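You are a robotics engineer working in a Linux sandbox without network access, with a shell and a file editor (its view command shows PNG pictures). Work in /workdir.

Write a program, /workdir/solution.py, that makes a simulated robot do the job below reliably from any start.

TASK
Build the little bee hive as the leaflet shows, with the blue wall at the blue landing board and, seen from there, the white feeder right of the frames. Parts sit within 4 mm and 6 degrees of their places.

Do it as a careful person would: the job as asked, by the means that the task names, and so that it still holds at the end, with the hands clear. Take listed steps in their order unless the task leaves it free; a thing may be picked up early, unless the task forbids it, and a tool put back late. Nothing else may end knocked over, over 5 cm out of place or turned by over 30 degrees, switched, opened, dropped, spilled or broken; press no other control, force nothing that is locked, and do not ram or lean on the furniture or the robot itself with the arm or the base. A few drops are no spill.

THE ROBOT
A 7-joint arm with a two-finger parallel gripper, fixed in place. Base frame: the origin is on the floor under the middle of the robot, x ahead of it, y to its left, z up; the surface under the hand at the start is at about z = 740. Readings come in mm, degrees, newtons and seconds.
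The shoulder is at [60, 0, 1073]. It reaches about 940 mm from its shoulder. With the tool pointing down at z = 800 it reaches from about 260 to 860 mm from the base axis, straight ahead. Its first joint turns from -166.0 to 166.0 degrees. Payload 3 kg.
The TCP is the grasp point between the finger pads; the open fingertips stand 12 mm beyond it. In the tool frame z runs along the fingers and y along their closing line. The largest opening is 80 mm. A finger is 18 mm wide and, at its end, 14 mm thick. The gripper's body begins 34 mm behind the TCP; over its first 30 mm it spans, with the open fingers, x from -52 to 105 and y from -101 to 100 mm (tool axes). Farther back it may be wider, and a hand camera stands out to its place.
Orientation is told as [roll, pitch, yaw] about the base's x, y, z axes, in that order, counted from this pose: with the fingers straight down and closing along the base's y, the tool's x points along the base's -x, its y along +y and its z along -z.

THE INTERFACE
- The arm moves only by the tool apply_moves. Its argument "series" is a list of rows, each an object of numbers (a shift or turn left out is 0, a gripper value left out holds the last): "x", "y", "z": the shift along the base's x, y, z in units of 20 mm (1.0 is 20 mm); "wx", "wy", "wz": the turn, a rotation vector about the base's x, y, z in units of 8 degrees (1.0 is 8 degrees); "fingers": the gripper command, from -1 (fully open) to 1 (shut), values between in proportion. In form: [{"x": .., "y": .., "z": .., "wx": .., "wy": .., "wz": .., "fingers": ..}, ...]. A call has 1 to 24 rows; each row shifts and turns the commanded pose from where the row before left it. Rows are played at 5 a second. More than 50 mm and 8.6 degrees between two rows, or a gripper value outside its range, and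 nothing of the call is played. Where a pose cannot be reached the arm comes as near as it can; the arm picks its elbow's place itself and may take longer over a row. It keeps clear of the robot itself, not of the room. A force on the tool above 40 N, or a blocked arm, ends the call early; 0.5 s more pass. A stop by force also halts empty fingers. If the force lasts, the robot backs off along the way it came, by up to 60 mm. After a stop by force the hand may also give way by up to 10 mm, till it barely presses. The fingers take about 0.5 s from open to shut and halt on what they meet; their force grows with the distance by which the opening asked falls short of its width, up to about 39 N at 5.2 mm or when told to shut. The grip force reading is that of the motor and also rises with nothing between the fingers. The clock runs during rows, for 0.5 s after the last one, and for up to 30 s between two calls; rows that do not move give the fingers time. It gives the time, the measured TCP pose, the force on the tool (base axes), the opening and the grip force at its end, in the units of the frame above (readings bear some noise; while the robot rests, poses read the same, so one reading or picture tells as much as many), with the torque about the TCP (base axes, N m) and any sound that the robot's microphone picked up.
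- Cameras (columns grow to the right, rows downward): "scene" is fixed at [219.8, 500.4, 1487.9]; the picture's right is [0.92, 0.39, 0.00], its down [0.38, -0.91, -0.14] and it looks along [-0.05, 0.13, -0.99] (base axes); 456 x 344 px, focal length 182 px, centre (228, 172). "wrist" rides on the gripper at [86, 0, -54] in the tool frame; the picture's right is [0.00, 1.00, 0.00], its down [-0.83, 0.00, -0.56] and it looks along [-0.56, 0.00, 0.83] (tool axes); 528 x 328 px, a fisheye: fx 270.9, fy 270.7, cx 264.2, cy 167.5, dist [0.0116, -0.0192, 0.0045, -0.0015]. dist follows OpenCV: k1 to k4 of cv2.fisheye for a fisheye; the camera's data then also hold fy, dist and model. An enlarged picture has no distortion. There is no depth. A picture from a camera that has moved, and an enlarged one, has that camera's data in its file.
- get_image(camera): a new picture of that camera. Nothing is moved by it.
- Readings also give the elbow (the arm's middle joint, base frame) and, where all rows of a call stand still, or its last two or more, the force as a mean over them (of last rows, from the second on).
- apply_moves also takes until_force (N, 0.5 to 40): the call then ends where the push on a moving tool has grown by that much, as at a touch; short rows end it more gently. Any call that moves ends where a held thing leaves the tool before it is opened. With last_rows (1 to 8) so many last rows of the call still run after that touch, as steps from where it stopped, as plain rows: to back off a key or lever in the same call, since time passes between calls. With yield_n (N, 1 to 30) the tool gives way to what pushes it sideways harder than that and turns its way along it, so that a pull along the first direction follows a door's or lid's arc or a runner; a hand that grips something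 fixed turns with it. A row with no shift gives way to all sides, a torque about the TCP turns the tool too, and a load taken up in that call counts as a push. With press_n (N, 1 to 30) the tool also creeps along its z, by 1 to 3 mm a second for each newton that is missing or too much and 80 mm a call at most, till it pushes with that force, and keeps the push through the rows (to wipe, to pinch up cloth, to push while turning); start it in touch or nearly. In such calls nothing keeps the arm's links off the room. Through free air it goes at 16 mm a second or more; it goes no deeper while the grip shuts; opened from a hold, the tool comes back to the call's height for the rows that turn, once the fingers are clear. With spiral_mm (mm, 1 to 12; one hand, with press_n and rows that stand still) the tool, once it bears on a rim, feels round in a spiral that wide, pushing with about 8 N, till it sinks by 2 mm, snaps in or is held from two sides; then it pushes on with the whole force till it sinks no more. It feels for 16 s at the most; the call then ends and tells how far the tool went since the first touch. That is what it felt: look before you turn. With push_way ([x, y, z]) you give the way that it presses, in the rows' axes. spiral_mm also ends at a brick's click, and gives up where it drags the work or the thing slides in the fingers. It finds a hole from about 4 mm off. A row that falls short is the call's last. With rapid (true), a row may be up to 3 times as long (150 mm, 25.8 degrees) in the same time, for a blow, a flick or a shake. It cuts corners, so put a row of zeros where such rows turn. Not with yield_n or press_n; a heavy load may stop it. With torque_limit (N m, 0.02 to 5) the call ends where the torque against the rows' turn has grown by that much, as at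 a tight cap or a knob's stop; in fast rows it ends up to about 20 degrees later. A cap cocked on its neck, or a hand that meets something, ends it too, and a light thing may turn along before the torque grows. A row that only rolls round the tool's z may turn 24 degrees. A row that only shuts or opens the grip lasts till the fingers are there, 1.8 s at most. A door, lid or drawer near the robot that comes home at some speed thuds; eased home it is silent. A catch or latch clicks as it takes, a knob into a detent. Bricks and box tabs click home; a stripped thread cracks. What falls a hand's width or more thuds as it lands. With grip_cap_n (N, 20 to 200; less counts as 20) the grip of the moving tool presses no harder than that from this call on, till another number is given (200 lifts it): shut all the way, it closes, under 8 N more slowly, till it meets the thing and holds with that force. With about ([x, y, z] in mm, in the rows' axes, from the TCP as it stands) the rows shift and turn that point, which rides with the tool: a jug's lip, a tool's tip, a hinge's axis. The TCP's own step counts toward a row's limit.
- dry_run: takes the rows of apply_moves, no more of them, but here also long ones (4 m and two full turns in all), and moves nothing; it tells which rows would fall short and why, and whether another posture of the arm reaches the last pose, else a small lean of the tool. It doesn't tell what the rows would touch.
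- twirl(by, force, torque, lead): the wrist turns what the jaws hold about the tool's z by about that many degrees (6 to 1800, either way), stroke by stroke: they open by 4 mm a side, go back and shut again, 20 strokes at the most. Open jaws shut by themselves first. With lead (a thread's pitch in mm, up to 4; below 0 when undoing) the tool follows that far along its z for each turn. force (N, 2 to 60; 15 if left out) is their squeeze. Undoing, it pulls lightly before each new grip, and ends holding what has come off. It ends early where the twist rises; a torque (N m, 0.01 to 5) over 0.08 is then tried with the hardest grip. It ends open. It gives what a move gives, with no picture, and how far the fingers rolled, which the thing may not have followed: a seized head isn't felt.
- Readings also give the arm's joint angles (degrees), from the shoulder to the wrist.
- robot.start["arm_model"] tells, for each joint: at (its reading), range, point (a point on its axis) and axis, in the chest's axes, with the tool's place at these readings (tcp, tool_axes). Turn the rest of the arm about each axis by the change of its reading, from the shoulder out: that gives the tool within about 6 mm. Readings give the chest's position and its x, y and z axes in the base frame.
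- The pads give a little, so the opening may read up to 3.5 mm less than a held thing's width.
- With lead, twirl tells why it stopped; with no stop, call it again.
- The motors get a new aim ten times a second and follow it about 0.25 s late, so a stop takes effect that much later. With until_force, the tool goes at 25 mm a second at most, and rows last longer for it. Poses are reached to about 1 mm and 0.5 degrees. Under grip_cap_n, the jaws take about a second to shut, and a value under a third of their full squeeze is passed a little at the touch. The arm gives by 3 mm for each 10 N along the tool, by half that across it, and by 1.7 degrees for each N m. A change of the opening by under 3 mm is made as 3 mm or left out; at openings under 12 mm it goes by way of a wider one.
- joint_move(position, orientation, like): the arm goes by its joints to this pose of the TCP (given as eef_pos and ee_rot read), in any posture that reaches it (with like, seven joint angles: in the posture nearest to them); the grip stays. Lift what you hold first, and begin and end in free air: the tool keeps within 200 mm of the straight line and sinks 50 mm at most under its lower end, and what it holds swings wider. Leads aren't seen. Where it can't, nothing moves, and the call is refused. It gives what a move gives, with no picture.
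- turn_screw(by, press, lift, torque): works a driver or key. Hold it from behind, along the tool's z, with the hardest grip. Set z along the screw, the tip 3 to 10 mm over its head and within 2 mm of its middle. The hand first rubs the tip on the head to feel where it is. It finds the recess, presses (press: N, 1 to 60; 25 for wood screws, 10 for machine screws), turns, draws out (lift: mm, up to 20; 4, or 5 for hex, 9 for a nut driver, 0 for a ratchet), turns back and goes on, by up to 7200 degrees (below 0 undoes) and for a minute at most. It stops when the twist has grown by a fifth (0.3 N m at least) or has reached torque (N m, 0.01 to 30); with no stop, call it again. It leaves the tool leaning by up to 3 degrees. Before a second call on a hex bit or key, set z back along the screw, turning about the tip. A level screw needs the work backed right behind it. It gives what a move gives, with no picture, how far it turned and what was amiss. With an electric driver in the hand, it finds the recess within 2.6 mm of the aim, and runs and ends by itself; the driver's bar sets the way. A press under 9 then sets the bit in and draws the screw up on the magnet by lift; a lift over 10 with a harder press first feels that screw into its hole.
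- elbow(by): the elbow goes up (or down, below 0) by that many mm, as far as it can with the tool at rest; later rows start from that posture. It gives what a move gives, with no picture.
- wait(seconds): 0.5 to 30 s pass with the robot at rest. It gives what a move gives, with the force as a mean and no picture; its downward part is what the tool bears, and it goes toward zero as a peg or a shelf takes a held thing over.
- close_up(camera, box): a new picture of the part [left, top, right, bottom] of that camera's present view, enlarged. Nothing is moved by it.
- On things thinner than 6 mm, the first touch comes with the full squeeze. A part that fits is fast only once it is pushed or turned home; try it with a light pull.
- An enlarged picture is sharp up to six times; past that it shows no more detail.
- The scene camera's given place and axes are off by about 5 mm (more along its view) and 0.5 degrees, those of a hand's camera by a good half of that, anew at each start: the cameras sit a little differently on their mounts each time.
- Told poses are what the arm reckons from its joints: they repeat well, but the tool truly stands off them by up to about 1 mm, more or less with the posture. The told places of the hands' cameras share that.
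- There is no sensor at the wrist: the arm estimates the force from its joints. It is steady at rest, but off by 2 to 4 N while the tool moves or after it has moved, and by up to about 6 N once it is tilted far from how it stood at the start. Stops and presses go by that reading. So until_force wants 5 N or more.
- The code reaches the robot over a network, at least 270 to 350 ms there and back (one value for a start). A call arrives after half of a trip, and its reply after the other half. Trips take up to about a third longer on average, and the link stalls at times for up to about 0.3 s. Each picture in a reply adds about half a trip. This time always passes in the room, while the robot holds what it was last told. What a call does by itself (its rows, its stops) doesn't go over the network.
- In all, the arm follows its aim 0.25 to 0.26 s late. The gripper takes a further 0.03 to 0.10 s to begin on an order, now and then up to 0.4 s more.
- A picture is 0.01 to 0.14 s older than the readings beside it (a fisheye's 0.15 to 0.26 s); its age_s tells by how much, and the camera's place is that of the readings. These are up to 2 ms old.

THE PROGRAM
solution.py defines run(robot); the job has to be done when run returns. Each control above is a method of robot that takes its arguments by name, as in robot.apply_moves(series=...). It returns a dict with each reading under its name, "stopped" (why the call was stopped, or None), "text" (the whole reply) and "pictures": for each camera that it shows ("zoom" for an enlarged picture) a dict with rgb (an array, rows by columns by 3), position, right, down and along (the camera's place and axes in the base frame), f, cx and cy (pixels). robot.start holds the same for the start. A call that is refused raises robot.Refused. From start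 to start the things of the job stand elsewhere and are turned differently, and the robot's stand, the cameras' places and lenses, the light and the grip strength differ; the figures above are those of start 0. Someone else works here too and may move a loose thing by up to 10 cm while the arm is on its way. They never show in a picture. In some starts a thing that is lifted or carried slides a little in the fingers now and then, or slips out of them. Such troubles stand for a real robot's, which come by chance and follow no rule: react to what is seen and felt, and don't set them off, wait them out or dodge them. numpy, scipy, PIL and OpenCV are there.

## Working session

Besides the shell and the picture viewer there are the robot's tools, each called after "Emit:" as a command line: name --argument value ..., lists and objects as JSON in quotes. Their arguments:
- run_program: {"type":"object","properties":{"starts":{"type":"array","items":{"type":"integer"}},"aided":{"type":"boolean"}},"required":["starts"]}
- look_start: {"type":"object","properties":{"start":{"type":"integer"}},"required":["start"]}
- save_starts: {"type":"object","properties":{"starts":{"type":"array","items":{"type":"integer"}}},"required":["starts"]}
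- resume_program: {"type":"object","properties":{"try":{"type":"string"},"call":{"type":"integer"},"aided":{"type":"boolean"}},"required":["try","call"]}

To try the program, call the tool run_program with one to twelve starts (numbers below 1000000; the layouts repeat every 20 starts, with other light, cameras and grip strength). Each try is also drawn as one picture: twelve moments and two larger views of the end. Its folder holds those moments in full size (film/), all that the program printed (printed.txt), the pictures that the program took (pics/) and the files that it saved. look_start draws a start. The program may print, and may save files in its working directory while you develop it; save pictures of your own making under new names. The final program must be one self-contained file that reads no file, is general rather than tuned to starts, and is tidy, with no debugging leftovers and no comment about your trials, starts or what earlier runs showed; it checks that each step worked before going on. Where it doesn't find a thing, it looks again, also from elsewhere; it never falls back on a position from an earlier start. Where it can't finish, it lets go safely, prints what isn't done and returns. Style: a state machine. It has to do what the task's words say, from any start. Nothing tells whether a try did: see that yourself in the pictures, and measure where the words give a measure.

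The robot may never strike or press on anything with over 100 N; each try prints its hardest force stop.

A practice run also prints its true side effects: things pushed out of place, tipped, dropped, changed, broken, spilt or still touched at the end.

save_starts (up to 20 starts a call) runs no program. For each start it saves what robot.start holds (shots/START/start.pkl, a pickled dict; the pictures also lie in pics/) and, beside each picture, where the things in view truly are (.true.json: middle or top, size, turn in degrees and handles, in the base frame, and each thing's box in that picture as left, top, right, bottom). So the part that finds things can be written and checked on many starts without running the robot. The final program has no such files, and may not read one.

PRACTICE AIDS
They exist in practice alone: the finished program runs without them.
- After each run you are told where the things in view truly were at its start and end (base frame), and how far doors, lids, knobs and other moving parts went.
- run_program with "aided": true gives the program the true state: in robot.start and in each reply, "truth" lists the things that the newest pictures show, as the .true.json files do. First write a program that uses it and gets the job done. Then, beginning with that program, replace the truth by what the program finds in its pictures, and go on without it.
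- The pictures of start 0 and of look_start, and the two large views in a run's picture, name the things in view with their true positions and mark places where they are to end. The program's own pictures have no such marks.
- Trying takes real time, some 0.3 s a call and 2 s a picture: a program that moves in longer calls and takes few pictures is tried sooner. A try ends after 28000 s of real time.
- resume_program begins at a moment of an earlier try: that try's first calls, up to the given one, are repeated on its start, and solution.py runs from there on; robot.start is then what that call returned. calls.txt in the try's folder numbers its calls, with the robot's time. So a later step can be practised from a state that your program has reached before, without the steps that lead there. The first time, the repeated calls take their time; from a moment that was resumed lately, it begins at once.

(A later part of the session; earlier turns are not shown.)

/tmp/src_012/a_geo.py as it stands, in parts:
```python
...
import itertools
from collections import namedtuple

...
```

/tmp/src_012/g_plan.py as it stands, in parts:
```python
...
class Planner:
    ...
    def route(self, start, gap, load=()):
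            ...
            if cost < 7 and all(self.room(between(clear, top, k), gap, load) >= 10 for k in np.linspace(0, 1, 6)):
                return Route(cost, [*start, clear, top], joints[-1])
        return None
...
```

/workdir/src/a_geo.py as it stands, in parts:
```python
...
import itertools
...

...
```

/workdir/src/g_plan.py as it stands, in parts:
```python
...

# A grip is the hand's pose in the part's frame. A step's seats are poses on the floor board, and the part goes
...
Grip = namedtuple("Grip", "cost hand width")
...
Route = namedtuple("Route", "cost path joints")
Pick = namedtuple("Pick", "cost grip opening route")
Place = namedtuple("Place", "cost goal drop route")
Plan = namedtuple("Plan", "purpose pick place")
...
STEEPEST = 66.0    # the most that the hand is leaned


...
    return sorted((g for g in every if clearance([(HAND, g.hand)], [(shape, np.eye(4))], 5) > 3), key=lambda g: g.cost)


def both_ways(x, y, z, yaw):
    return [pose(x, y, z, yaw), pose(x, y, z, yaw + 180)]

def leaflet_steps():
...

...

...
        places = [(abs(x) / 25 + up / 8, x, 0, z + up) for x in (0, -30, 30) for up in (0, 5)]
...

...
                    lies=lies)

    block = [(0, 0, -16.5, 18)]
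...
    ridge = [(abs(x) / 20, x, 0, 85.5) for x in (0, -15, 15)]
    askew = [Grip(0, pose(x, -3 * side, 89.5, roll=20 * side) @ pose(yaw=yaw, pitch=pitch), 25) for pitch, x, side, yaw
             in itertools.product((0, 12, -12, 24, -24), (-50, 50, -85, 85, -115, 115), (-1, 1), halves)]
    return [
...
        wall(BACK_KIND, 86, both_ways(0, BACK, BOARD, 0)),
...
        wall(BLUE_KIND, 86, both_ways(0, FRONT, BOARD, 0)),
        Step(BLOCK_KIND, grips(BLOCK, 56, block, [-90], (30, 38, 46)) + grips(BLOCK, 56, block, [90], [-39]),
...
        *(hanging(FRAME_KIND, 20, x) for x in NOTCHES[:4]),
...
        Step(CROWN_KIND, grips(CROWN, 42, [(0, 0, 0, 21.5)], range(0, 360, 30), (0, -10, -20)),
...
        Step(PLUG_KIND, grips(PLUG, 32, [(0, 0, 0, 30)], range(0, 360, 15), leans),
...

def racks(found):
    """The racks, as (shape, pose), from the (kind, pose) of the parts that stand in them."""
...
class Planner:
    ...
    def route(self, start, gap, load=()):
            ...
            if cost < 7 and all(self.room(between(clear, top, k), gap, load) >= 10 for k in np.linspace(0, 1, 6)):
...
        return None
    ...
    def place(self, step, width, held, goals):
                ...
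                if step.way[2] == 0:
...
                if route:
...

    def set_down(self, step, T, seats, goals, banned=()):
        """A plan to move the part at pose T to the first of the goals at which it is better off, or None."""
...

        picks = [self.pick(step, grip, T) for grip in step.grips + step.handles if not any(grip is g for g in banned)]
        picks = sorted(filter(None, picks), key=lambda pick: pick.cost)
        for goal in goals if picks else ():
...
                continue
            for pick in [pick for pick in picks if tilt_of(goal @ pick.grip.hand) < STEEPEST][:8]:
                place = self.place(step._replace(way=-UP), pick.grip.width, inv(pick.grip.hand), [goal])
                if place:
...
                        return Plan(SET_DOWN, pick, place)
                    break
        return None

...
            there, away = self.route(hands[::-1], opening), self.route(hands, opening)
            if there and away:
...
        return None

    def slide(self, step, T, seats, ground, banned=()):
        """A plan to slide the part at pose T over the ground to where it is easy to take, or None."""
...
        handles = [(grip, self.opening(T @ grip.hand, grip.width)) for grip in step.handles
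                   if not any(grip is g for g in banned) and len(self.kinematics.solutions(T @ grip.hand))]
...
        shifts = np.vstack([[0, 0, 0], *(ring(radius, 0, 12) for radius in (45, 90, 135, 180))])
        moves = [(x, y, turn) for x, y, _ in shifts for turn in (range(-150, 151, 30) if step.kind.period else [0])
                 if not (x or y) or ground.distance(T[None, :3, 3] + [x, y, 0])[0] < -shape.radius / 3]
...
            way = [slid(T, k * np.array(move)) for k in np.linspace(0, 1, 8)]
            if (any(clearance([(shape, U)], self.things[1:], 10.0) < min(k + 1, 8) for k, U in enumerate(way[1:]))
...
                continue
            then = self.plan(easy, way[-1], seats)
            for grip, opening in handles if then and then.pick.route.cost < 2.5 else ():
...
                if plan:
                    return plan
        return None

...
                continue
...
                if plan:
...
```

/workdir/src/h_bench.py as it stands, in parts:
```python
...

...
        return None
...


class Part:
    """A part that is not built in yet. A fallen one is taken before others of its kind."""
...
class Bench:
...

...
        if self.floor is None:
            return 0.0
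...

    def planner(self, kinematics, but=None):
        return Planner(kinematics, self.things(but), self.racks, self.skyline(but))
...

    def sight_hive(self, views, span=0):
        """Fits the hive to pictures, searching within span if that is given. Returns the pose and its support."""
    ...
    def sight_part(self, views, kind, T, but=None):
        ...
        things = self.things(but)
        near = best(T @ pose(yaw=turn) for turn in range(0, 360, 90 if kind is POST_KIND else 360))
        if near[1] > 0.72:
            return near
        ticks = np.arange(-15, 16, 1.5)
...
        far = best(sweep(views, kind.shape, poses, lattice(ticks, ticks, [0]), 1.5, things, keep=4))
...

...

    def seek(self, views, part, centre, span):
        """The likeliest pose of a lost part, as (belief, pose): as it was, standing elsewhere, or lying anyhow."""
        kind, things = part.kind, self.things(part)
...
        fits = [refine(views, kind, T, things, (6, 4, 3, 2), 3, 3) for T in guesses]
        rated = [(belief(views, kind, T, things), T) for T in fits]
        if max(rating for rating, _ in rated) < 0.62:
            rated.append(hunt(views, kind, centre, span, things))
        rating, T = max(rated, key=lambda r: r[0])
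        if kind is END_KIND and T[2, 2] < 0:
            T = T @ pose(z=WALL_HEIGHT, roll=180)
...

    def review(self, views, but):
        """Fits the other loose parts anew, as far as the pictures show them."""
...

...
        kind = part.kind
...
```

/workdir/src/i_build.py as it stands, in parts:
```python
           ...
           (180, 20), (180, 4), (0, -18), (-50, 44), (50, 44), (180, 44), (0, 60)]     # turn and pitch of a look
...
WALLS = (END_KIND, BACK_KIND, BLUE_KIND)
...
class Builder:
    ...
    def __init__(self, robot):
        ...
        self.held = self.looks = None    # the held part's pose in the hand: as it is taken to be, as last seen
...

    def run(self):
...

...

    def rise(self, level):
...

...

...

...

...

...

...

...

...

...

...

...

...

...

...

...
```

```bash
cd /workdir && cat > e1.py <<'EOF'
from ed import *
# ---- planner
cut('g_plan.py','# A grip is the hand','def both_ways','''# A grip is the hand's pose in the part's frame. A step's seats are poses on the floor board, and the part goes
# in along `way` by `depth`. Handles are grips that only serve to move a part about. Its lies are the angles
# of roll at which it may be set on the table, the most useful first.
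Grip = namedtuple("Grip", "cost hand width")
Step = namedtuple("Step", "kind grips seats depth way handles lies", defaults=[-UP, [], ()])
Route = namedtuple("Route", "cost path joints")
Pick = namedtuple("Pick", "cost grip opening route")
Place = namedtuple("Place", "cost goal drop route")
Plan = namedtuple("Plan", "purpose pick place")
BUILD, SET_DOWN, SLIDE, DRAG = "build", "set down", "slide", "drag"
STEEPEST = 66.0    # the most that the hand is leaned


def grips(shape, width, places, yaws, pitches, backs=(0,)):
    """Grips at (cost, x, y, z) places, or so far back from them, with the hand's body clear of the part."""
    every = [Grip(cost + abs(pitch) / 25 + back / 10, pose(x, y, z, yaw, pitch) @ pose(z=back), width)
             for (cost, x, y, z), yaw, pitch, back in itertools.product(places, yaws, pitches, backs)]
    return sorted((g for g in every if clearance([(HAND, g.hand)], [(shape, np.eye(4))], 5) > 3), key=lambda g: g.cost)


''')
cut('g_plan.py','def leaflet_steps','def racks','''def leaflet_steps():
    leans, steep = (0, 15, -15, 28, -28), (45, -45, 57, -57, 35, -35)
    halves, across, quarters = (0, 180), (90, -90), (0, 90, 180, 270)

    def post(x, y, yaw):
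        return Step(POST_KIND, grips(POST, 26, [(0, 0, 0, 92)], quarters, leans)
                    + grips(POST, 26, [(1, 0, 0, 88), (2, 0, 0, 60)], quarters, steep, [6]),
                    [pose(x, y, BOARD, yaw)], 18, handles=grips(POST, 26, [(0, 0, 0, 52)], quarters, across, [3]))

    def wall(kind, z, seats, teeth=(-18, 18, -54, 54)):
        places = [(abs(x) / 25 + up / 8, x, 0, z + up) for x in (0, -30, 30) for up in (0, 5)]
        by_tooth = grips(kind.shape, 15.4, [(abs(x) / 25, x, 0, 92) for x in teeth], across, (45, -45), [17])
        return Step(kind, grips(kind.shape, 9, places, halves, (0, 15, -15, 30, 40, 50)), seats, WALL_HEIGHT,
                    handles=by_tooth)

    def hanging(kind, width, x, lies=()):
        places = [(0, 0, 0, -6), (1, 0, 0, 3), (1.5, 0, 0, 5), (4, -35, 0, 0), (4, 35, 0, 0)]
        return Step(kind, grips(kind.shape, width, places, halves, leans), both_ways(x, MIDDLE, RIM - 0.6, 90), 92,
                    lies=lies)

    block = [(0, 0, -16.5, 18)]
    block_handles = (grips(BLOCK, 56, [(0, 0, -4, 17)], across, leans) + grips(BLOCK, 12, [(1, 0, -6, 26)], halves, leans)
                     + grips(BLOCK, 56, [(2, 0, -5, 12)], across, range(-180, 180, 15), (7, 14)))
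    plug_handles = (grips(PLUG, 32, [(0, 0, 0, 27)], range(0, 360, 15), (40, 52, -40))
                    + grips(PLUG, 32, [(0, 0, 0, 23)], across, steep + across, [3])
                    + grips(PLUG, 23, [(0, 0, 0, 2)], across, (135, -135), [1]))
    ridge = [(abs(x) / 20, x, 0, 85.5) for x in (0, -15, 15)]
    askew = [Grip(0, pose(x, -3 * side, 89.5, roll=20 * side) @ pose(yaw=yaw, pitch=pitch), 25) for pitch, x, side, yaw
             in itertools.product((0, 12, -12, 24, -24), (-50, 50, -85, 85, -115, 115), (-1, 1), halves)]
    return [
        post(-SIDE, BACK, 90), post(SIDE, BACK, 0), post(SIDE, FRONT, 270), post(-SIDE, FRONT, 180),
        wall(BACK_KIND, 86, both_ways(0, BACK, BOARD, 0)),
        *(wall(END_KIND, 94, both_ways(x, MIDDLE, BOARD, 90), teeth=()) for x in (-SIDE, SIDE)),
        wall(BLUE_KIND, 86, both_ways(0, FRONT, BOARD, 0)),
        Step(BLOCK_KIND, grips(BLOCK, 56, block, [-90], (30, 38, 46)) + grips(BLOCK, 56, block, [90], [-39]),
             [pose(0, FRONT - 4.5, BOARD)], 11, np.array([0.0, 1.0, 0.0]), block_handles, (0, 90, 180)),
        *(hanging(FRAME_KIND, 20, x) for x in NOTCHES[:4]),
        hanging(FEEDER_KIND, 26, NOTCHES[4], [0]),
        Step(CROWN_KIND, grips(CROWN, 42, [(0, 0, 0, 21.5)], range(0, 360, 30), (0, -10, -20)),
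             both_ways(0, MIDDLE, RIM, 0), 0, lies=[0]),
        Step(PLUG_KIND, grips(PLUG, 32, [(0, 0, 0, 30)], range(0, 360, 15), leans),
             [pose(0, MIDDLE, RIM + CROWN_TOP - PLUG_STEM, yaw) for yaw in quarters], PLUG_STEM,
             handles=plug_handles, lies=(0, 90)),
        Step(ROOF_KIND, grips(ROOF, 22, ridge, halves, leans), both_ways(0, MIDDLE, ROOF_SEAT, 0), 25,
             handles=askew, lies=[0]),
    ]


''')
sub('g_plan.py','''                return Route(cost, [*start, clear, top], joints[-1])''','''                return Route(cost + max(tilt_of(hand) - 46, 0) / 8, [*start, clear, top], joints[-1])''')
sub('g_plan.py','''                    start.append(shifted(hand, -50 * goal[:3, :3] @ step.way + 12 * UP))
                route = self.route(start, width, [(step.kind.shape, held)])''','''                    start.append(shifted(hand, -32 * goal[:3, :3] @ step.way + 12 * UP))
                route = self.fits(start[-1], width, 0.8) and self.route(start, width, [(step.kind.shape, held)])''')
cut('g_plan.py','    def set_down(','    def slide(','''    def set_down(self, step, T, seats, goals, banned=()):
        """A plan to move the part at pose T to the first of the goals at which it is better off, or None."""
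        def rank(U):
            return next((k for k, lie in enumerate(step.lies or [0]) if abs(tilt_of(U) - lie) < 20), 9)

        picks = [self.pick(step, grip, T) for grip in step.grips + step.handles if not any(grip is g for g in banned)]
        picks = sorted(filter(None, picks), key=lambda pick: pick.cost)
        for goal in goals if picks else ():
            if rank(goal) > rank(T) or clearance([(step.kind.shape, goal)], self.parts, 3.0) < 3:
                continue
            for pick in [pick for pick in picks if tilt_of(goal @ pick.grip.hand) < STEEPEST][:8]:
                place = self.place(step._replace(way=-UP), pick.grip.width, inv(pick.grip.hand), [goal])
                if place:
                    if rank(goal) < rank(T) or self.plan(step, goal, seats):
                        return Plan(SET_DOWN, pick, place)
                    break
        return None

    def shove(self, purpose, grip, opening, hands, goal):
        """The plan that moves the hand, with a part under it, through these poses, or None."""
        if all(self.fits(hand, opening, 1.5) for hand in hands):
            there, away = self.route(hands[::-1], opening), self.route(hands, opening)
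            if there and away:
                return Plan(purpose, Pick(there.cost, grip, opening, there._replace(path=there.path[-3:])),
                            Place(away.cost, goal, 0, away))
        return None

''')
cut('g_plan.py','    def slide(',None,'''    def slide(self, step, T, seats, ground, banned=()):
        """A plan to slide the part at pose T over the ground to where it is easy to take, or None."""
        shape = step.kind.shape
        easy = step._replace(grips=[grip for grip in step.grips if tilt_of(T @ grip.hand) < 50][:8])
        handles = [(grip, self.opening(T @ grip.hand, grip.width)) for grip in step.handles
                   if not any(grip is g for g in banned) and len(self.kinematics.solutions(T @ grip.hand))]
        handles = [(grip, opening) for grip, opening in handles if opening and tilt_of(T @ grip.hand) < 55][:60]
        shifts = np.vstack([[0, 0, 0], *(ring(radius, 0, 12) for radius in (45, 90, 135, 180))])
        moves = [(x, y, turn) for x, y, _ in shifts for turn in (range(-150, 151, 30) if step.kind.period else [0])
                 if not (x or y) or ground.distance(T[None, :3, 3] + [x, y, 0])[0] < -shape.radius / 3]
        for move in sorted(moves, key=lambda m: np.hypot(*m[:2]) + abs(m[2]) * shape.radius / 50) if handles else ():
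            way = [slid(T, k * np.array(move)) for k in np.linspace(0, 1, 8)]
            if (any(clearance([(shape, U)], self.things[1:], 10.0) < min(k + 1, 8) for k, U in enumerate(way[1:]))
                    or not any(self.fits(way[-1] @ g.hand, g.width + 22, 2.0) for g in easy.grips)):
                continue
            then = self.plan(easy, way[-1], seats)
            for grip, opening in handles if then and then.pick.route.cost < 2.5 else ():
                plan = self.shove(SLIDE, grip, opening, [U @ grip.hand for U in way], way[-1])
                if plan:
                    return plan
        return None

    def drag(self, step, T):
        """A plan to drag a hemmed-in part at pose T aside, under the shut fingers, or None."""
        shape = step.kind.shape
        plumb = apply(T, shape.centre) + np.outer(np.arange(100, -100, -0.5), UP)
        top = plumb[np.argmax(shape.distance(apply(inv(T), plumb)) < 0)]
        level = np.argsort(np.abs(T[2, :3]))[0]
        heading = np.degrees(np.arctan2(T[1, level], T[0, level]))
        tight = clearance([(shape, T)], self.things[1:], 2.0) - 1
        for radius, direction in itertools.product((15, 30, 50, 80), range(0, 360, 45)):
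            shifts = np.outer(np.linspace(0, radius, 6), pose(yaw=heading + direction)[:3, 0])
            goal = shifted(T, shifts[-1])
            if (any(clearance([(shape, shifted(T, shift))], self.things[1:], 2.0) < tight for shift in shifts)
                    or not any(self.fits(goal @ g.hand, g.width + 14, 1.5) and self.pick(step, g, goal)
                               for g in step.grips + step.handles if tilt_of(goal @ g.hand) < 50)):
                continue
            for pitch, turn in itertools.product((0, 25, -25), range(0, 360, 45)):
                hand = pose(*top, heading + turn, pitch) @ pose(-9 * np.sign(pitch), 0, 12)
                plan = self.shove(DRAG, Grip(0, inv(T) @ hand, 0), 0, [shifted(hand, shift) for shift in shifts], goal)
                if plan:
                    return plan
        return None
''')
# ---- bench
sub('h_bench.py','''for turn in ((0, 90, 180, 270) if kind is POST_KIND and but is None else (0,)))
        if near[1] > 0.72:''','''for turn in range(0, 360, 90 if kind is POST_KIND else 360))
        if near[1] > 0.72:''')
sub('h_bench.py','''        poses = [slid(T, [0, 0, turn * 90 / kind.shape.radius]) for turn in range(-4, 5)]''','''        poses = [slid(near[0], [0, 0, turn * 90 / kind.shape.radius]) for turn in range(-4, 5)]''')
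cut('h_bench.py','    def seek(','    def review','''    def confirms(self, views, part, T):
        """How well the pictures confirm a known part at pose T. In a shadow its edges alone may do so."""
        things = self.things(part)
        return max(belief(views, part.kind, T, things), support(views, part.kind.shape, T, things) - 0.22)

    def seek(self, views, part, centre, span):
        """The likeliest pose of a lost part, as (belief, pose): as it was, standing elsewhere, or lying anyhow."""
        kind, things = part.kind, self.things(part)
        guesses = [part.T @ pose(yaw=turn) for turn in range(0, 360, 90 if kind is POST_KIND else 360)]
        guesses += [T for _, T in locate(views, kind, centre, span, things, 2)]
        fits = [refine(views, kind, T, things, (6, 4, 3, 2), 3, 3) for T in guesses]
        rated = [(belief(views, kind, T, things), T) for T in fits]
        if max(rating for rating, _ in rated) < 0.62:
            rated.append(hunt(views, kind, centre, span, things))
        rating, T = max(rated, key=lambda r: r[0])
        if kind is END_KIND and T[2, 2] < 0:
            T = T @ pose(z=WALL_HEIGHT, roll=180)
        if not kind.period:
            T = T @ pose(yaw=np.degrees(np.arctan2(-T[2, 0], T[2, 1])))
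        flat = on_table(kind.shape, T)
        return rating, T if flat is None else refine(views, kind, flat, things, (3, 2))

''')
cut('h_bench.py','    def berths(',None,'''    def berths(self, part, lies):
        """Poses at which a part may be set down: where one of its kind stood, or in the open in one of its lies."""
        kind = part.kind
        poses = [home @ pose(yaw=turn) for other, home in self.homes if other is kind
                 for turn in range(0, 360, 180 if kind.period == 180 else 90)]
        places = lattice(range(-700, 701, 30), range(-700, 701, 30), [TABLE + 10])
        places = places[self.ground.distance(places) < -kind.shape.radius]
        room = np.min([shape.distance(apply(inv(T), places)) for shape, T in self.things(part) + self.racks], axis=0)
        worth = (np.minimum(room - kind.shape.radius, 70) - np.abs(np.linalg.norm(places[:, :2], axis=1) - 520) / 8
                 - np.linalg.norm(places - part.T[:3, 3], axis=1) / 20)
        places = [places[k] for k in np.argsort(-worth)[:16:3] if room[k] > kind.shape.radius]
        for lie, (x, y, _), yaw in itertools.product(lies, places, range(0, 360, 45)):
            T = pose(x, y, 0, yaw, roll=lie)
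            poses.append(shifted(T, (TABLE - heights([(kind.shape, T)])[0]) * UP))
        return poses
''')
sub('h_bench.py','class Part:','''def on_table(shape, T):
    """Pose T made exact if the shape rests on the table there, or else None."""
    normals = ConvexHull(shape.corners).equations[:, :3] @ T[:3, :3].T
    axis = np.cross(normals[normals[:, 2].argmin()], -UP)
    if np.linalg.norm(axis) > 0.07 or abs(heights([(shape, T)])[0] - TABLE) > 3.5:
        return None
    U = nudged(shape, T, np.r_[0, 0, 0, np.degrees(axis[::-1])])
    return shifted(U, (TABLE - heights([(shape, U)])[0]) * UP)


class Part:''')
# ---- builder
sub('i_build.py','''HOPS = 1.7 * np.array([(0, 0), (1, 0), (-1, 0), (0, 1), (0, -1), (1, 1), (-1, -1), (-1, 1), (1, -1),
                       (2, 0), (-2, 0), (0, 2), (0, -2)])     # shifts of the aim after misses''','''HOPS = 1.7 * np.array([(0, 0), (1, 0), (-1, 0), (0, 1), (0, -1), (0, 0), (1, 1), (-1, -1), (-1, 1), (1, -1),
                       (0, 0), (2, 0), (-2, 0), (0, 2), (0, -2)])     # shifts of the aim after misses, five to a grip''')
sub('i_build.py','''        self.share = 0.0                 # how well that last look fitted
        self.troubles = self.misses = 0
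''','''        self.aside, self.share = None, 0.0    # the first picture of that look, and how well it fitted
        self.troubles, self.misses = 0, Counter()
''')
sub('a_geo.py','from collections import namedtuple','from collections import Counter, namedtuple')
sub('i_build.py','self.part, self.troubles, self.misses = None, 0, 0','self.part, self.troubles, self.misses = None, 0, Counter()')
cut('i_build.py','    def rise(','    def go_to','''    def lack(self, level):
        return level - heights(outfit(self.arm.hand, self.arm.gap, self.load))[0]

    def rise(self, level):
        """Lifts the hand and its load to the level: straight up, and where the arm cannot do so, by its joints."""
        arm = self.arm
        if self.lack(level) > 6:
            arm.play(arm.rows(arm.hand, shifted(arm.hand, self.lack(level) * UP), 30.0, 7.0))
        for share in (0, 0.2, 0.4):
            if self.lack(level) > 40:
                outward = arm.hand[:3, 3] * [1, 1, 0]
                target = shifted(arm.hand, self.lack(level) * UP + share * (520 * unit(outward) - outward))
                postures = [q for q in self.kinematics.solutions(target) if np.abs(q - arm.joints).max() < 40]
                if postures:
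                    note("unbend", share, arm.joints)
                    arm.jump(target, min(postures, key=lambda q: np.abs(q - arm.joints).max() / 10 + self.kinematics.cost(q)))

    def travel(self, target, joints):
        """Goes over the things on the table to a pose that is above them all, and tells whether it got there."""
        shift, turn = self.arm.off(target)
        skyline = self.bench.skyline(self.part)
        if (self.lack(skyline) < 0 and shift < 150 and turn < 20 and np.abs(joints - self.arm.joints).max() < 40
                and self.arm.can_follow([target])):
            self.arm.follow([target])
            return True
        self.rise(skyline + 55)
        self.check_hold()
        if self.lack(skyline) > 0:
            raise Trouble("the arm does not get clear of the table")
        return self.arm.cross(target, joints, self.load)

''')
cut('i_build.py','    def looks_at(','    def pictures','''    def looks_at(self, point, radius=None):
        """Pictures of a place from high up, each from another side, enlarged to the radius if one is given."""
        azimuth, level = self.kinematics.azimuth(point), max(HIGH, self.bench.skyline() + 60)
        around, stands, taken = point + ring(12, 0, 8), [], []
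        for turn, pitch in STANCES:
            hands = (self.arm.viewpoint(point, distance, azimuth + turn, pitch) for distance in range(250, 990, 15))
            stands.append(next(T for T in hands if heights(outfit(T, 80))[0] > level))
        for hand in sorted(stands, key=lambda T: self.bench.hidden((T @ self.arm.camera)[:3, 3], around) > 0.6):
            along = (hand @ self.arm.camera)[:3, 2]
            if all(along @ other < 0.945 for other in taken) and self.go_to(hand):
                taken.append(along)
                yield self.arm.shoot(radius and point + ring(radius, 0, 8))

''')
sub('h_bench.py','    def planner(','''    def hidden(self, eye, points):
        """The share of the points that the hive hides from the eye."""
        if self.floor is None:
            return 0.0
        return self.hive.hides(apply(inv(self.floor), eye), apply(inv(self.floor), points)).mean()

    def planner(''')
cut('i_build.py','        parts = bench.of(step.kind)','    def still_there','''        for fallen, method in itertools.product((True, False), (self.direct_plan, self.indirect_plan)):
            plans = [(method(part), part) for part in bench.of(step.kind) if part.fallen == fallen]
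            if any(plan for plan, _ in plans):
                self.plan, self.part = min((p for p in plans if p[0]), key=lambda p: p[0].pick.cost + p[0].place.cost)
                note("plan", step.kind.name, self.plan.purpose, self.plan.pick.cost, self.plan.place.cost, self.plan.pick.grip.hand[:3, 3], tilt_of(self.plan.pick.grip.hand), self.plan.place.drop)
                return self.approach
        self.part = max(bench.of(step.kind), key=lambda part: part.fallen)
        self.troubles += 1
        raise Trouble("there is no way to move it")

    def direct_plan(self, part):
        return self.bench.planner(self.kinematics, part).plan(self.step, part.T, self.seats, part.banned)

    def indirect_plan(self, part):
        """A plan that first brings the part to where it can be taken better."""
        step, bench, planner = self.step, self.bench, self.bench.planner(self.kinematics, part)
        flat = on_table(part.kind.shape, part.T) is not None
        return (flat and planner.slide(step, part.T, self.seats, bench.ground, part.banned)
                or planner.set_down(step, part.T, self.seats, bench.berths(part, step.lies), part.banned)
                or planner.drag(step, part.T))

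''')
sub('i_build.py','''        T, rating = self.bench.sight_part([view], part.kind, part.T, part)
        note("there", rating,''','''        T = self.bench.sight_part([view], part.kind, part.T, part)[0]
        rating = self.bench.confirms([view], part, T)
        note("there", rating,''')
sub('i_build.py','''        if not (self.travel(top, pick.route.joints) and arm.can_follow([clear, hand])):
            part.banned.append(pick.grip)
            raise Trouble("the arm cannot reach it that way")
''','''        onward = self.plan.place.route.path[1:] if self.plan.purpose in (SLIDE, DRAG) else []
        if not (self.travel(top, pick.route.joints) and arm.can_follow([clear, hand, *onward])):
            part.banned.append(pick.grip)
            self.troubles += 0.5
            note("banned")
            return self.choose
''')
sub('i_build.py','''                return self.search if way is None else self.choose
        return self.grasp
''','''                return self.search if way is None else self.choose
        return self.drag if self.plan.purpose == DRAG else self.grasp
''')
sub('i_build.py','''        self.part.banned = []
        return self.choose

''','''        self.part.banned = []
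        return self.choose

    def drag(self):
        """Presses the shut fingers on the part and draws it along."""
        arm, path = self.arm, self.plan.place.route.path
        shift = path[-3][:3, 3] - path[0][:3, 3]
        arm.open_to(0)
        arm.glide(shifted(self.part.T @ self.plan.pick.grip.hand, -8 * UP), 2.5, until_force=9)
        arm.glide(shifted(arm.hand, shift - UP), 4.0)
        note("dragged", shift, arm.reading["ft_force"])
        arm.follow([shifted(arm.hand, 20 * UP), *path[-2:]], 20.0)
        self.part.T = shifted(self.part.T, shift)
        return self.search

''')
cut('i_build.py','    def lift(','    def sight_hive','''    def lift(self):
        """Lifts the part. One that sticks in a sideways seat is drawn out first."""
        arm, step, seat = self.arm, self.step, self.seats[0]
        if step.way[2] == 0 and np.linalg.norm((self.part.T - seat)[:3, 3]) < step.depth + 8:
            arm.follow([shifted(arm.hand, -(step.depth + 4) * seat[:3, :3] @ step.way + 0.5 * UP)], 4.0)
        arm.follow([shifted(arm.hand, 20 * UP)], 7.0)
        arm.follow(self.plan.pick.route.path[1:], 25.0)
        self.check_hold()
        return self.carry

    def carry(self):
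        arm, route = self.arm, self.plan.place.route
        self.part.T = arm.hand @ self.held
        if not (self.travel(route.path[-1], route.joints) and arm.can_follow(route.path[-2::-1])):
            self.part.banned.append(self.plan.pick.grip)
            raise Trouble("the arm cannot reach its place")
        return self.align

    def sight_held(self, view):
        """Fits the held part to a picture, and tells whether it has moved in the fingers since the last look.

        A slide is made up for if it is more than the camera's error. An end wall shows too little to tell its slide.
        """
        shape, plain = self.part.kind.shape, self.part.kind is not END_KIND
        self.check_hold()
        looks, share = fit_in_hand(view.in_hand(self.aside), shape, self.looks, -view.hand[2, :3], search=plain)
        moved = share < self.share - 0.18 or (plain and separation(shape, self.looks, looks) > 5)
        foot = shape.corners[:, 2].min() * UP
        shift = apply(inv(self.held) @ looks, foot) - foot
        turn = np.linalg.norm(turn_between(self.held, looks))
        beside = [0, looks[1, 3] - self.held[1, 3], 0]
        note("held", share, shift, turn, moved)
        self.share = share
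        if share > 0.5:
            self.looks = looks if plain else shifted(self.held, beside)
        if share > 0.5 and plain:
            if np.linalg.norm(shift[:2]) > 3.5 or turn * shape.radius > 210:
                self.held = shifted(looks, np.negative(beside))
            elif abs(shift[2]) > 3.5:
                self.held = self.held @ pose(z=shift[2])
        self.part.T = view.hand @ self.held
        return moved

''')
cut('i_build.py','    def align(','    def reroute','''    def align(self):
        """Brings the part to just before its goal, by what two pictures show of both."""
        arm, building, path = self.arm, self.plan.purpose == BUILD, self.plan.place.route.path
        arm.follow([path[-2], shifted(path[-2], path[-2][:3, :2] @ [8, 6] * [1, 1, 0])])
        self.aside = arm.shoot()
        if building and self.sight_hive([self.aside]) > 10:
            return self.reroute
        near = shifted(self.goal @ inv(self.held),
                       path[1][:3, 3] - path[0][:3, 3] if self.sideways else (self.step.depth + 25) * UP)
        arm.follow([shifted(near, max(path[-2][2, 3] - near[2, 3] - 20, 0) * UP), near], 20.0)
        view = arm.shoot()
        self.sight_held(view)
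        if building and self.sight_hive([view]) > 10:
            return self.reroute
        return self.set_before if self.sideways else self.enter

''')
cut('i_build.py','    def push_in(','    # ---- checking it','''    def stray(self):
        """How far the aim is put off because the held part's foot is seen beside the place it is taken to have.

        A post's peg is in plain view, so its line of sight counts in full.
        """
        hand, shape = self.arm.hand, self.part.kind.shape
        eye = (hand @ self.arm.camera @ self.arm.mount)[:3, 3]
        taken, seen = (apply(hand @ T, shape.corners[:, 2].min() * UP) - eye for T in (self.held, self.looks))
        plain = shape is POST and tilt_of(hand) < 30
        stray = seen * taken[2] / seen[2] - taken if plain else 0.6 * (seen - taken) * [1, 1, 0]
        note("stray", stray)
        return np.clip(stray, -3, 3)

    def set_before(self):
        """Sets the block down on the floor board, before the entrance."""
        arm, step, seat = self.arm, self.step, self.goal
        T = shifted(seat, seat[:3, :2] @ (HOPS[self.misses[BUILD] % 3] - (step.depth + 4) * step.way[:2]))
        hand = shifted(T @ inv(self.held), -self.stray())
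        arm.settle(shifted(hand, 9 * UP))
        arm.glide(shifted(hand, -4 * UP), 1.0, until_force=5)
        note("set", arm.hand[2, 3] - hand[2, 3])
        self.check_hold()
        arm.open_to(self.plan.pick.grip.width + 10)
        self.part.T, self.held = T, None
        self.misses[BUILD] += 1
        return self.push_in

    def push_in(self):
        """Pushes the block home with the fingertips."""
        arm, step, seat = self.arm, self.step, self.goal
        hand, way = seat @ self.plan.pick.grip.hand, seat[:3, :3] @ step.way
        tips = np.vstack([apply(T, shape.solids[0]) for shape, T in fingers(hand, 0)])
        tips = tips[tips[:, 2] < heights([(step.kind.shape, seat)])[1]]
        home = shifted(hand, ((apply(seat, step.kind.shape.corners) @ way).min() - (tips @ way).max()) * way)
        start = shifted(home, -(step.depth + 10) * way)
        arm.follow([start], 10.0)
        arm.open_to(24)
        arm.settle(start)
        arm.glide(shifted(home, 2.5 * way), 2.0, until_force=8)
        note("pushed", (home[:3, 3] - arm.hand[:3, 3]) @ way, bool(arm.reading["stopped"]), arm.reading["ft_force"])
        arm.follow([shifted(home, -8 * way), shifted(start, 50 * UP)], 15.0)
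        arm.open_to(80)
        return self.verify

    def enter(self):
        """Feels the part into the mouth of its seat, after each miss a little to another side."""
        arm, step, goal, drop = self.arm, self.step, self.goal, self.plan.place.drop
        hop = HOPS[self.misses[self.plan.purpose] % len(HOPS)]
        self.aim = shifted(goal @ inv(self.held), goal[:3, :2] @ hop * [1, 1, 0] + drop * UP - self.stray())
        depth = step.depth - drop
        arm.settle(shifted(self.aim, (depth + 24) * UP))
        stopped = depth > 12 and arm.glide(shifted(self.aim, (depth - 9) * UP), 2.5, until_force=7)
        note("entry", hop, stopped, arm.hand[2, 3] - self.aim[2, 3], arm.reading["ft_force"], arm.reading["torque"])
        stopped = stopped and arm.hand[2, 3] - self.aim[2, 3] > depth - 2
        self.check_hold()
        swung = step.kind in WALLS and self.sight_held(arm.shoot())
        return self.miss if stopped or swung else self.lower

    def lower(self):
        """Lowers the part till it bears on its seat."""
        arm, aim = self.arm, self.aim
        arm.glide(shifted(aim, 4 * UP), 4.0, until_force=12)
        note("slide", bool(arm.reading["stopped"]), arm.hand[2, 3] - aim[2, 3], arm.reading["ft_force"], arm.reading["torque"])
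        stopped = arm.glide(shifted(aim, -(0 if self.plan.place.drop else 12) * UP), 1.0, until_force=7)
        note("seat", stopped, arm.hand[2, 3] - aim[2, 3], arm.reading["ft_force"], arm.reading["torque"])
        self.check_hold()
        return self.miss if arm.hand[2, 3] - aim[2, 3] > max(self.step.depth / 3, 10) else self.release

    def miss(self):
        """Lifts a part that did not go in. After five misses it is put back, or let go if that was being done."""
        purpose = self.plan.purpose
        self.misses[purpose] += 1
        last = self.misses[purpose] % 5 == 0
        if last and purpose != BUILD:
            return self.release
        self.arm.follow([shifted(self.aim, (self.step.depth + 25) * UP)], 10.0)
        if last:
            raise Trouble("it does not go in")
        return self.align

    def release(self):
        arm, part, width, path = self.arm, self.part, self.plan.pick.grip.width, self.plan.place.route.path
        planner = self.bench.planner(self.kinematics, part)
        astray = separation(part.kind.shape, arm.hand @ self.held, self.goal) > 12
        arm.open_to(planner.opening(arm.hand, width, (20, 14, 9, 6), 0.7) or width + 3.5)
        part.T, self.held = self.goal, None
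        arm.follow([shifted(arm.hand, 20 * UP)], 10.0)
        arm.follow([shifted(arm.hand, (path[-2][2, 3] - arm.hand[2, 3]) * UP)], 25.0)
        arm.open_to(80)
        return self.verify if self.plan.purpose == BUILD else self.search if astray else self.choose

''')
cut('i_build.py','''        T = refine(views, part.kind, part.T, bench.things(part), lift=1.5)''','''        note("verify"''','''        turns = range(0, 360, 90 if part.kind is POST_KIND else 360)
        fits = [refine(views, part.kind, part.T @ pose(yaw=turn), bench.things(part), lift=1.5) for turn in turns]
        rating, T = max(((bench.confirms(views, part, T), T) for T in fits), key=lambda fit: fit[0])
''')
sub('i_build.py','''        if self.held is not None and self.holding():
            return self.put_back
''','''        if self.held is not None and self.holding():
            if self.plan.purpose != SLIDE:
                return self.put_back
            self.arm.open_to(self.plan.pick.opening)
''')
sub('i_build.py','''TABLE + 60]
        self.arm.open_to(80)''','''TABLE + 50]
        self.arm.open_to(80)''')
EOF
python e1.py && ./mk.sh && grep -n "def run" -A12 src/i_build.py | head -14
```

```text
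2072 solution.py
32:    def run(self):
33-        state = self.find_floor
34-        while state:
35-            note("STATE", state.__name__)
36-            try:
37-                state = state()
38-            except (Trouble, self.robot.Refused) as trouble:
39-                print(f"{self.step.kind.name}: {trouble}")
40-                self.troubles += 1
41-                state = self.recover if self.troubles < PATIENCE + 3 else self.give_up
42-
43-    @property
44-    def step(self):
--
```

```bash
cd /workdir && wc -l src/*.py && cat src/a_geo.py src/b_kit.py
```

```text
   163 src/a_geo.py
    86 src/b_kit.py
   220 src/c_vis.py
   120 src/d_arm.py
   120 src/e_move.py
   320 src/f_find.py
   239 src/g_plan.py
   140 src/h_bench.py
   606 src/i_build.py
  2014 total
"""Builds the little bee hive: posts, walls, entrance block, frames, feeder, crown board, plug, roof.

Lengths are in mm, angles in degrees, poses are 4 x 4 matrices in the robot's base frame.
"""
import copy
import itertools
from collections import Counter, namedtuple

import cv2
import numpy as np
from scipy.spatial import ConvexHull
from scipy.spatial.transform import Rotation

UP = np.array([0.0, 0.0, 1.0])


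# ---------------------------------------------------------------- poses and solids

def pose(x=0.0, y=0.0, z=0.0, yaw=0.0, pitch=0.0, roll=0.0):
    (cz, cy, cx), (sz, sy, sx) = np.cos(np.radians([yaw, pitch, roll])), np.sin(np.radians([yaw, pitch, roll]))
    return np.array([[cz * cy, cz * sy * sx - sz * cx, cz * sy * cx + sz * sx, x],
                     [sz * cy, sz * sy * sx + cz * cx, sz * sy * cx - cz * sx, y],
                     [-sy, cy * sx, cy * cx, z],
                     [0.0, 0.0, 0.0, 1.0]])


def inv(T):
    out = np.eye(4)
    out[:3, :3] = T[:3, :3].T
    out[:3, 3] = -T[:3, :3].T @ T[:3, 3]
    return out


def apply(T, points):
    return np.asarray(points, float) @ T[:3, :3].T + T[:3, 3]


def shifted(T, by):
    out = T.copy()
    out[:3, 3] += by
    return out


def unit(v):
    return v / np.maximum(np.linalg.norm(v, axis=-1, keepdims=True), 1e-9)


def wrap(angle, period=360.0):
    return (angle + period / 2) % period - period / 2


def yaw_of(T):
    return np.degrees(np.arctan2(T[1, 0], T[0, 0]))


def tilt_of(T):
    return np.degrees(np.arccos(np.clip(T[2, 2], -1, 1)))


def turn_between(A, B):
    """The rotation vector, in base axes, that turns pose A into pose B."""
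    return Rotation.from_matrix(B[:3, :3] @ A[:3, :3].T).as_rotvec(degrees=True)


def box(x0, x1, y0, y1, z0, z1):
    return lattice((x0, x1), (y0, y1), (z0, z1))


def slab(half_x, half_y, z0, z1):
    return box(-half_x, half_x, -half_y, half_y, z0, z1)


def ring(radius, z, sides=32):
    a = np.arange(sides) * 2 * np.pi / sides
    return np.c_[radius * np.cos(a), radius * np.sin(a), np.full(sides, float(z))]


def lattice(xs, ys, zs):
    return np.array(list(itertools.product(xs, ys, zs)), float)


def rectangle(x0, x1, y0, y1, z):
    return np.array([[x0, y0, z], [x1, y0, z], [x1, y1, z], [x0, y1, z]], float)


class Shape:
    """A union of convex solids, with points along its edges and along outlines marked on its top."""

    def __init__(self, solids, marks=(), step=2.5):
        self.solids, self.marks = solids, marks
        self.corners = np.vstack(solids)
        self.centre = (self.corners.min(0) + self.corners.max(0)) / 2
        self.radius = np.linalg.norm(self.corners - self.centre, axis=1).max()
        hulls = [ConvexHull(s) for s in solids]
        self.planes = [np.unique(h.equations.round(5), axis=0) for h in hulls]
        rows = []
        for hull in hulls:
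            for i, j in np.ndindex(*hull.neighbors.shape):
                k = hull.neighbors[i, j]
                n1, n2 = hull.equations[i, :3], hull.equations[k, :3]
                if k > i and n1 @ n2 < 0.9999:
                    rows.append(self.sample(*hull.points[np.delete(hull.simplices[i], j)], n1, n2, step))
        rows = np.vstack(rows)
        p, n1, n2 = rows[:, :3], rows[:, 6:9], rows[:, 9:]
        cos = np.sum(n1 * n2, axis=1, keepdims=True)
        over_faces = p + 0.1 * n1 - 0.1 * unit(n2 - cos * n1), p + 0.1 * n2 - 0.1 * unit(n1 - cos * n2)
        rows = rows[(self.distance(over_faces[0]) > 0) & (self.distance(over_faces[1]) > 0)]
        drawn = [self.sample(a, b, UP, UP, step) for m in marks for a, b in zip(m, np.roll(m, -1, axis=0))]
        rows = np.vstack([rows] + drawn)
        self.points, self.tangents, self.n1, self.n2 = np.split(rows, 4, axis=1)
        cos = np.sum(self.n1 * self.n2, axis=1)
        self.sharp = (cos < 0.9) | (cos > 0.9999)

    @staticmethod
    def sample(a, b, n1, n2, step):
        n = max(1, int(round(np.linalg.norm(b - a) / step)))
        along = a + np.outer((np.arange(n) + 0.5) / n, b - a)
        return np.hstack([along, np.tile(np.r_[unit(b - a), n1, n2], (n, 1))])

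    def distance(self, points):
        """A lower bound of the distance from the shape, below 0 inside it."""
        return np.min([(points @ p[:, :3].T + p[:, 3]).max(1) for p in self.planes], axis=0)

    def outermost(self, points):
        """Which of the points lie on the shape's convex hull, or nearly."""
        planes = ConvexHull(self.corners).equations
        return (points @ planes[:, :3].T + planes[:, 3]).max(1) > -3.5

    def gap_to(self, points, enough):
        near = np.all((points > self.corners.min(0) - enough) & (points < self.corners.max(0) + enough), axis=1)
        return self.distance(points[near]).min() if near.any() else enough

    def hides(self, eye, points):
        """Which points cannot be seen from the eye, all in the shape's own frame."""
        rays = points - eye
        limit = 1 - 0.3 / np.linalg.norm(rays, axis=1)
        hidden = np.zeros(len(points), bool)
        for p in self.planes:
            slope = rays @ p[:, :3].T
            slope[np.abs(slope) < 1e-9] = 1e-9
            at = -(p[:, :3] @ eye + p[:, 3] + 0.03) / slope
            enter = np.where(slope < 0, at, 0).max(1)
            leave = np.where(slope > 0, at, np.inf).min(1)
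            hidden |= (enter < leave) & (enter < limit)
        return hidden


def merged(things):
    """One shape out of a list of (shape, pose)."""
    return Shape([apply(T, s) for shape, T in things for s in shape.solids],
                 [apply(T, m) for shape, T in things for m in shape.marks])


def heights(things):
    """The lowest and the highest z of a list of (shape, pose)."""
    z = np.concatenate([apply(T, shape.corners)[:, 2] for shape, T in things])
    return z.min(), z.max()


def between(A, B, share):
    T = shifted(A, share * (B[:3, 3] - A[:3, 3]))
    T[:3, :3] = Rotation.from_rotvec(share * turn_between(A, B), degrees=True).as_matrix() @ A[:3, :3]
    return T


# ---------------------------------------------------------------- the kit and the hand

TABLE = 740.0
PIXEL_CENTRE = 0.5
BOARD = 24.0                          # thickness of the floor board and of the low racks
WALL_HEIGHT = 105.0
FRONT, BACK, SIDE = -51.0, 81.0, 100.0   # lines of the posts on the floor board; the landing board is at -y
MIDDLE = (FRONT + BACK) / 2
NOTCHES = (-72.0, -36.0, 0.0, 36.0, 72.0)
RIM = BOARD + WALL_HEIGHT
LUG = 11.4                            # thickness of the lugs of frames and feeder
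CROWN_TOP = 22.0
PLUG_STEM, PLUG_TOP = 16.0, 30.0
RIDGE = 89.0
ROOF_SEAT = RIM - 10


def prism(outline, half, axis):
    """A convex outline, drawn out by half to both sides along x (axis 0) or y (axis 1)."""
    return np.array([np.insert(np.array(p, float), axis, side) for p in outline for side in (-half, half)])


def notched_wall(entrance):
    def tooth(a, b):
        top = a + 2.4 * (a > -93), b - 2.4 * (b < 93)
        return prism([(a, 93), (b, 93), (a, 100), (b, 100), (top[0], WALL_HEIGHT), (top[1], WALL_HEIGHT)], 4.5, 1)

    ends = [-93.4] + [x + side for x in NOTCHES for side in (-10.3, 10.3)] + [93.4]
    feet = [box(-93.4, -23.5, -4.5, 4.5, 0, 13), box(23.5, 93.4, -4.5, 4.5, 0, 13)] if entrance else []
    return Shape([slab(93.4, 4.5, 13 * entrance, 93), *feet, *(tooth(a, b) for a, b in zip(ends[::2], ends[1::2]))])


def tongue(side):
    return np.vstack([box(7 * side, 23 * side, 0, 8, 0, 12), box(7 * side, 20.8 * side, 8, 11, 0, 9.8)])


FLOOR = Shape([slab(118, 99, 0, BOARD)],
              [rectangle(x - 7, x + 7, y - 7, y + 7, BOARD) for x in (-SIDE, SIDE) for y in (FRONT, BACK)]
              + [rectangle(-75, 75, -99, -73, BOARD)])
POST = Shape([box(-6, 13, -6, 13, 0, 105), box(-13, -5, -13, -5, 0, 105), box(-13, -6, 5, 13, 0, 105),
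              box(5, 13, -13, -6, 0, 105), np.vstack([slab(6.6, 6.6, -15, 0), slab(4, 4, -18, -15)])], step=1.5)
END_WALL = Shape([np.vstack([slab(59.5, 4.5, 2.4, WALL_HEIGHT - 2.4), slab(57.4, 2.3, 0, WALL_HEIGHT)])], step=1.5)
BACK_WALL = notched_wall(False)
BLUE_WALL = notched_wall(True)
BLOCK = Shape([box(-28, 28, -12, 0, 7, 24), box(-28, -7, -12, 0, 0, 7), box(7, 28, -12, 0, 0, 7),
               tongue(-1), tongue(1)], step=1.0)
FRAME = Shape([slab(76, 10, -LUG, 0), slab(55, 7, -92, -LUG)], step=1.5)
FEEDER = Shape([slab(55, 13, -87.5, 0), slab(76, 10, -LUG, 0)], [rectangle(-52.5, 52.5, -10, 10, 0)], step=1.5)
CROWN = Shape([slab(113, 79, 0, 6.7), np.vstack([ring(21, 6.7), ring(21, CROWN_TOP)])], [ring(14, CROWN_TOP)])
PLUG = Shape([np.vstack([ring(16, PLUG_STEM), ring(16, PLUG_TOP - 1), ring(15, PLUG_TOP)]),
              np.vstack([ring(11.5, 0), ring(11.5, PLUG_STEM)])], step=1.0)
ROOF = Shape([prism([(0, 68), (0, 75), (side * 98, 29), (side * 98, 35.5)], 130, 0) for side in (-1, 1)]
             + [slab(130, 11, 68, RIDGE), prism([(-88, 0), (88, 0), (-88, 33), (88, 33), (0, 68)], 122.5, 0)])
TABLE_TOP = Shape([slab(2000, 2000, -50, 0)], step=2000), pose(z=TABLE)

# The hand's frame has its origin at the TCP, z back along the fingers, y along their closing line
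# and x away from the camera, so that its roll, pitch and yaw are those of the readings.
HAND = Shape([np.vstack([slab(17, 100, 36, 36), slab(22, 104, 48, 48), slab(32, 104, 112, 112)]),
              box(28, 52, -18, 18, 52, 92),
              prism([(-98, 50), (-112, 69), (-92, 86), (-77, 66)], 14, 1),
              prism([(-82, 70), (-90, 82), (-28, 112), (-28, 98)], 7, 1),
              np.vstack([ring(46, 105, 8), ring(85, 125, 8), ring(85, 165, 8)])], step=8.0)
FINGER = Shape([box(-9, 9, 0, 14, -12, 11),
                np.vstack([box(-9, 9, 5, 14, 9, 9), box(-10.5, 10.5, 14, 27, 30, 40)])], step=3.0)


def fingers(hand, gap):
    return [(FINGER, hand @ pose(yaw=side) @ pose(y=gap / 2)) for side in (0, 180)]


def outfit(hand, gap, load=()):
    """The hand, its fingers and its load, which is a list of (shape, pose in the hand)."""
    return [(HAND, hand), *fingers(hand, gap), *((shape, hand @ T) for shape, T in load)]


def clearance(group, others, enough=40.0):
    """The least distance between two lists of (shape, pose), or enough if it is more."""
    least = enough
    for a, A in group:
        for b, B in others:
            T = inv(B) @ A
            if np.linalg.norm(apply(T, a.centre) - b.centre) - a.radius - b.radius < least:
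                least = min(least, b.gap_to(apply(T, a.points), least), a.gap_to(apply(inv(T), b.points), least))
    return least
```

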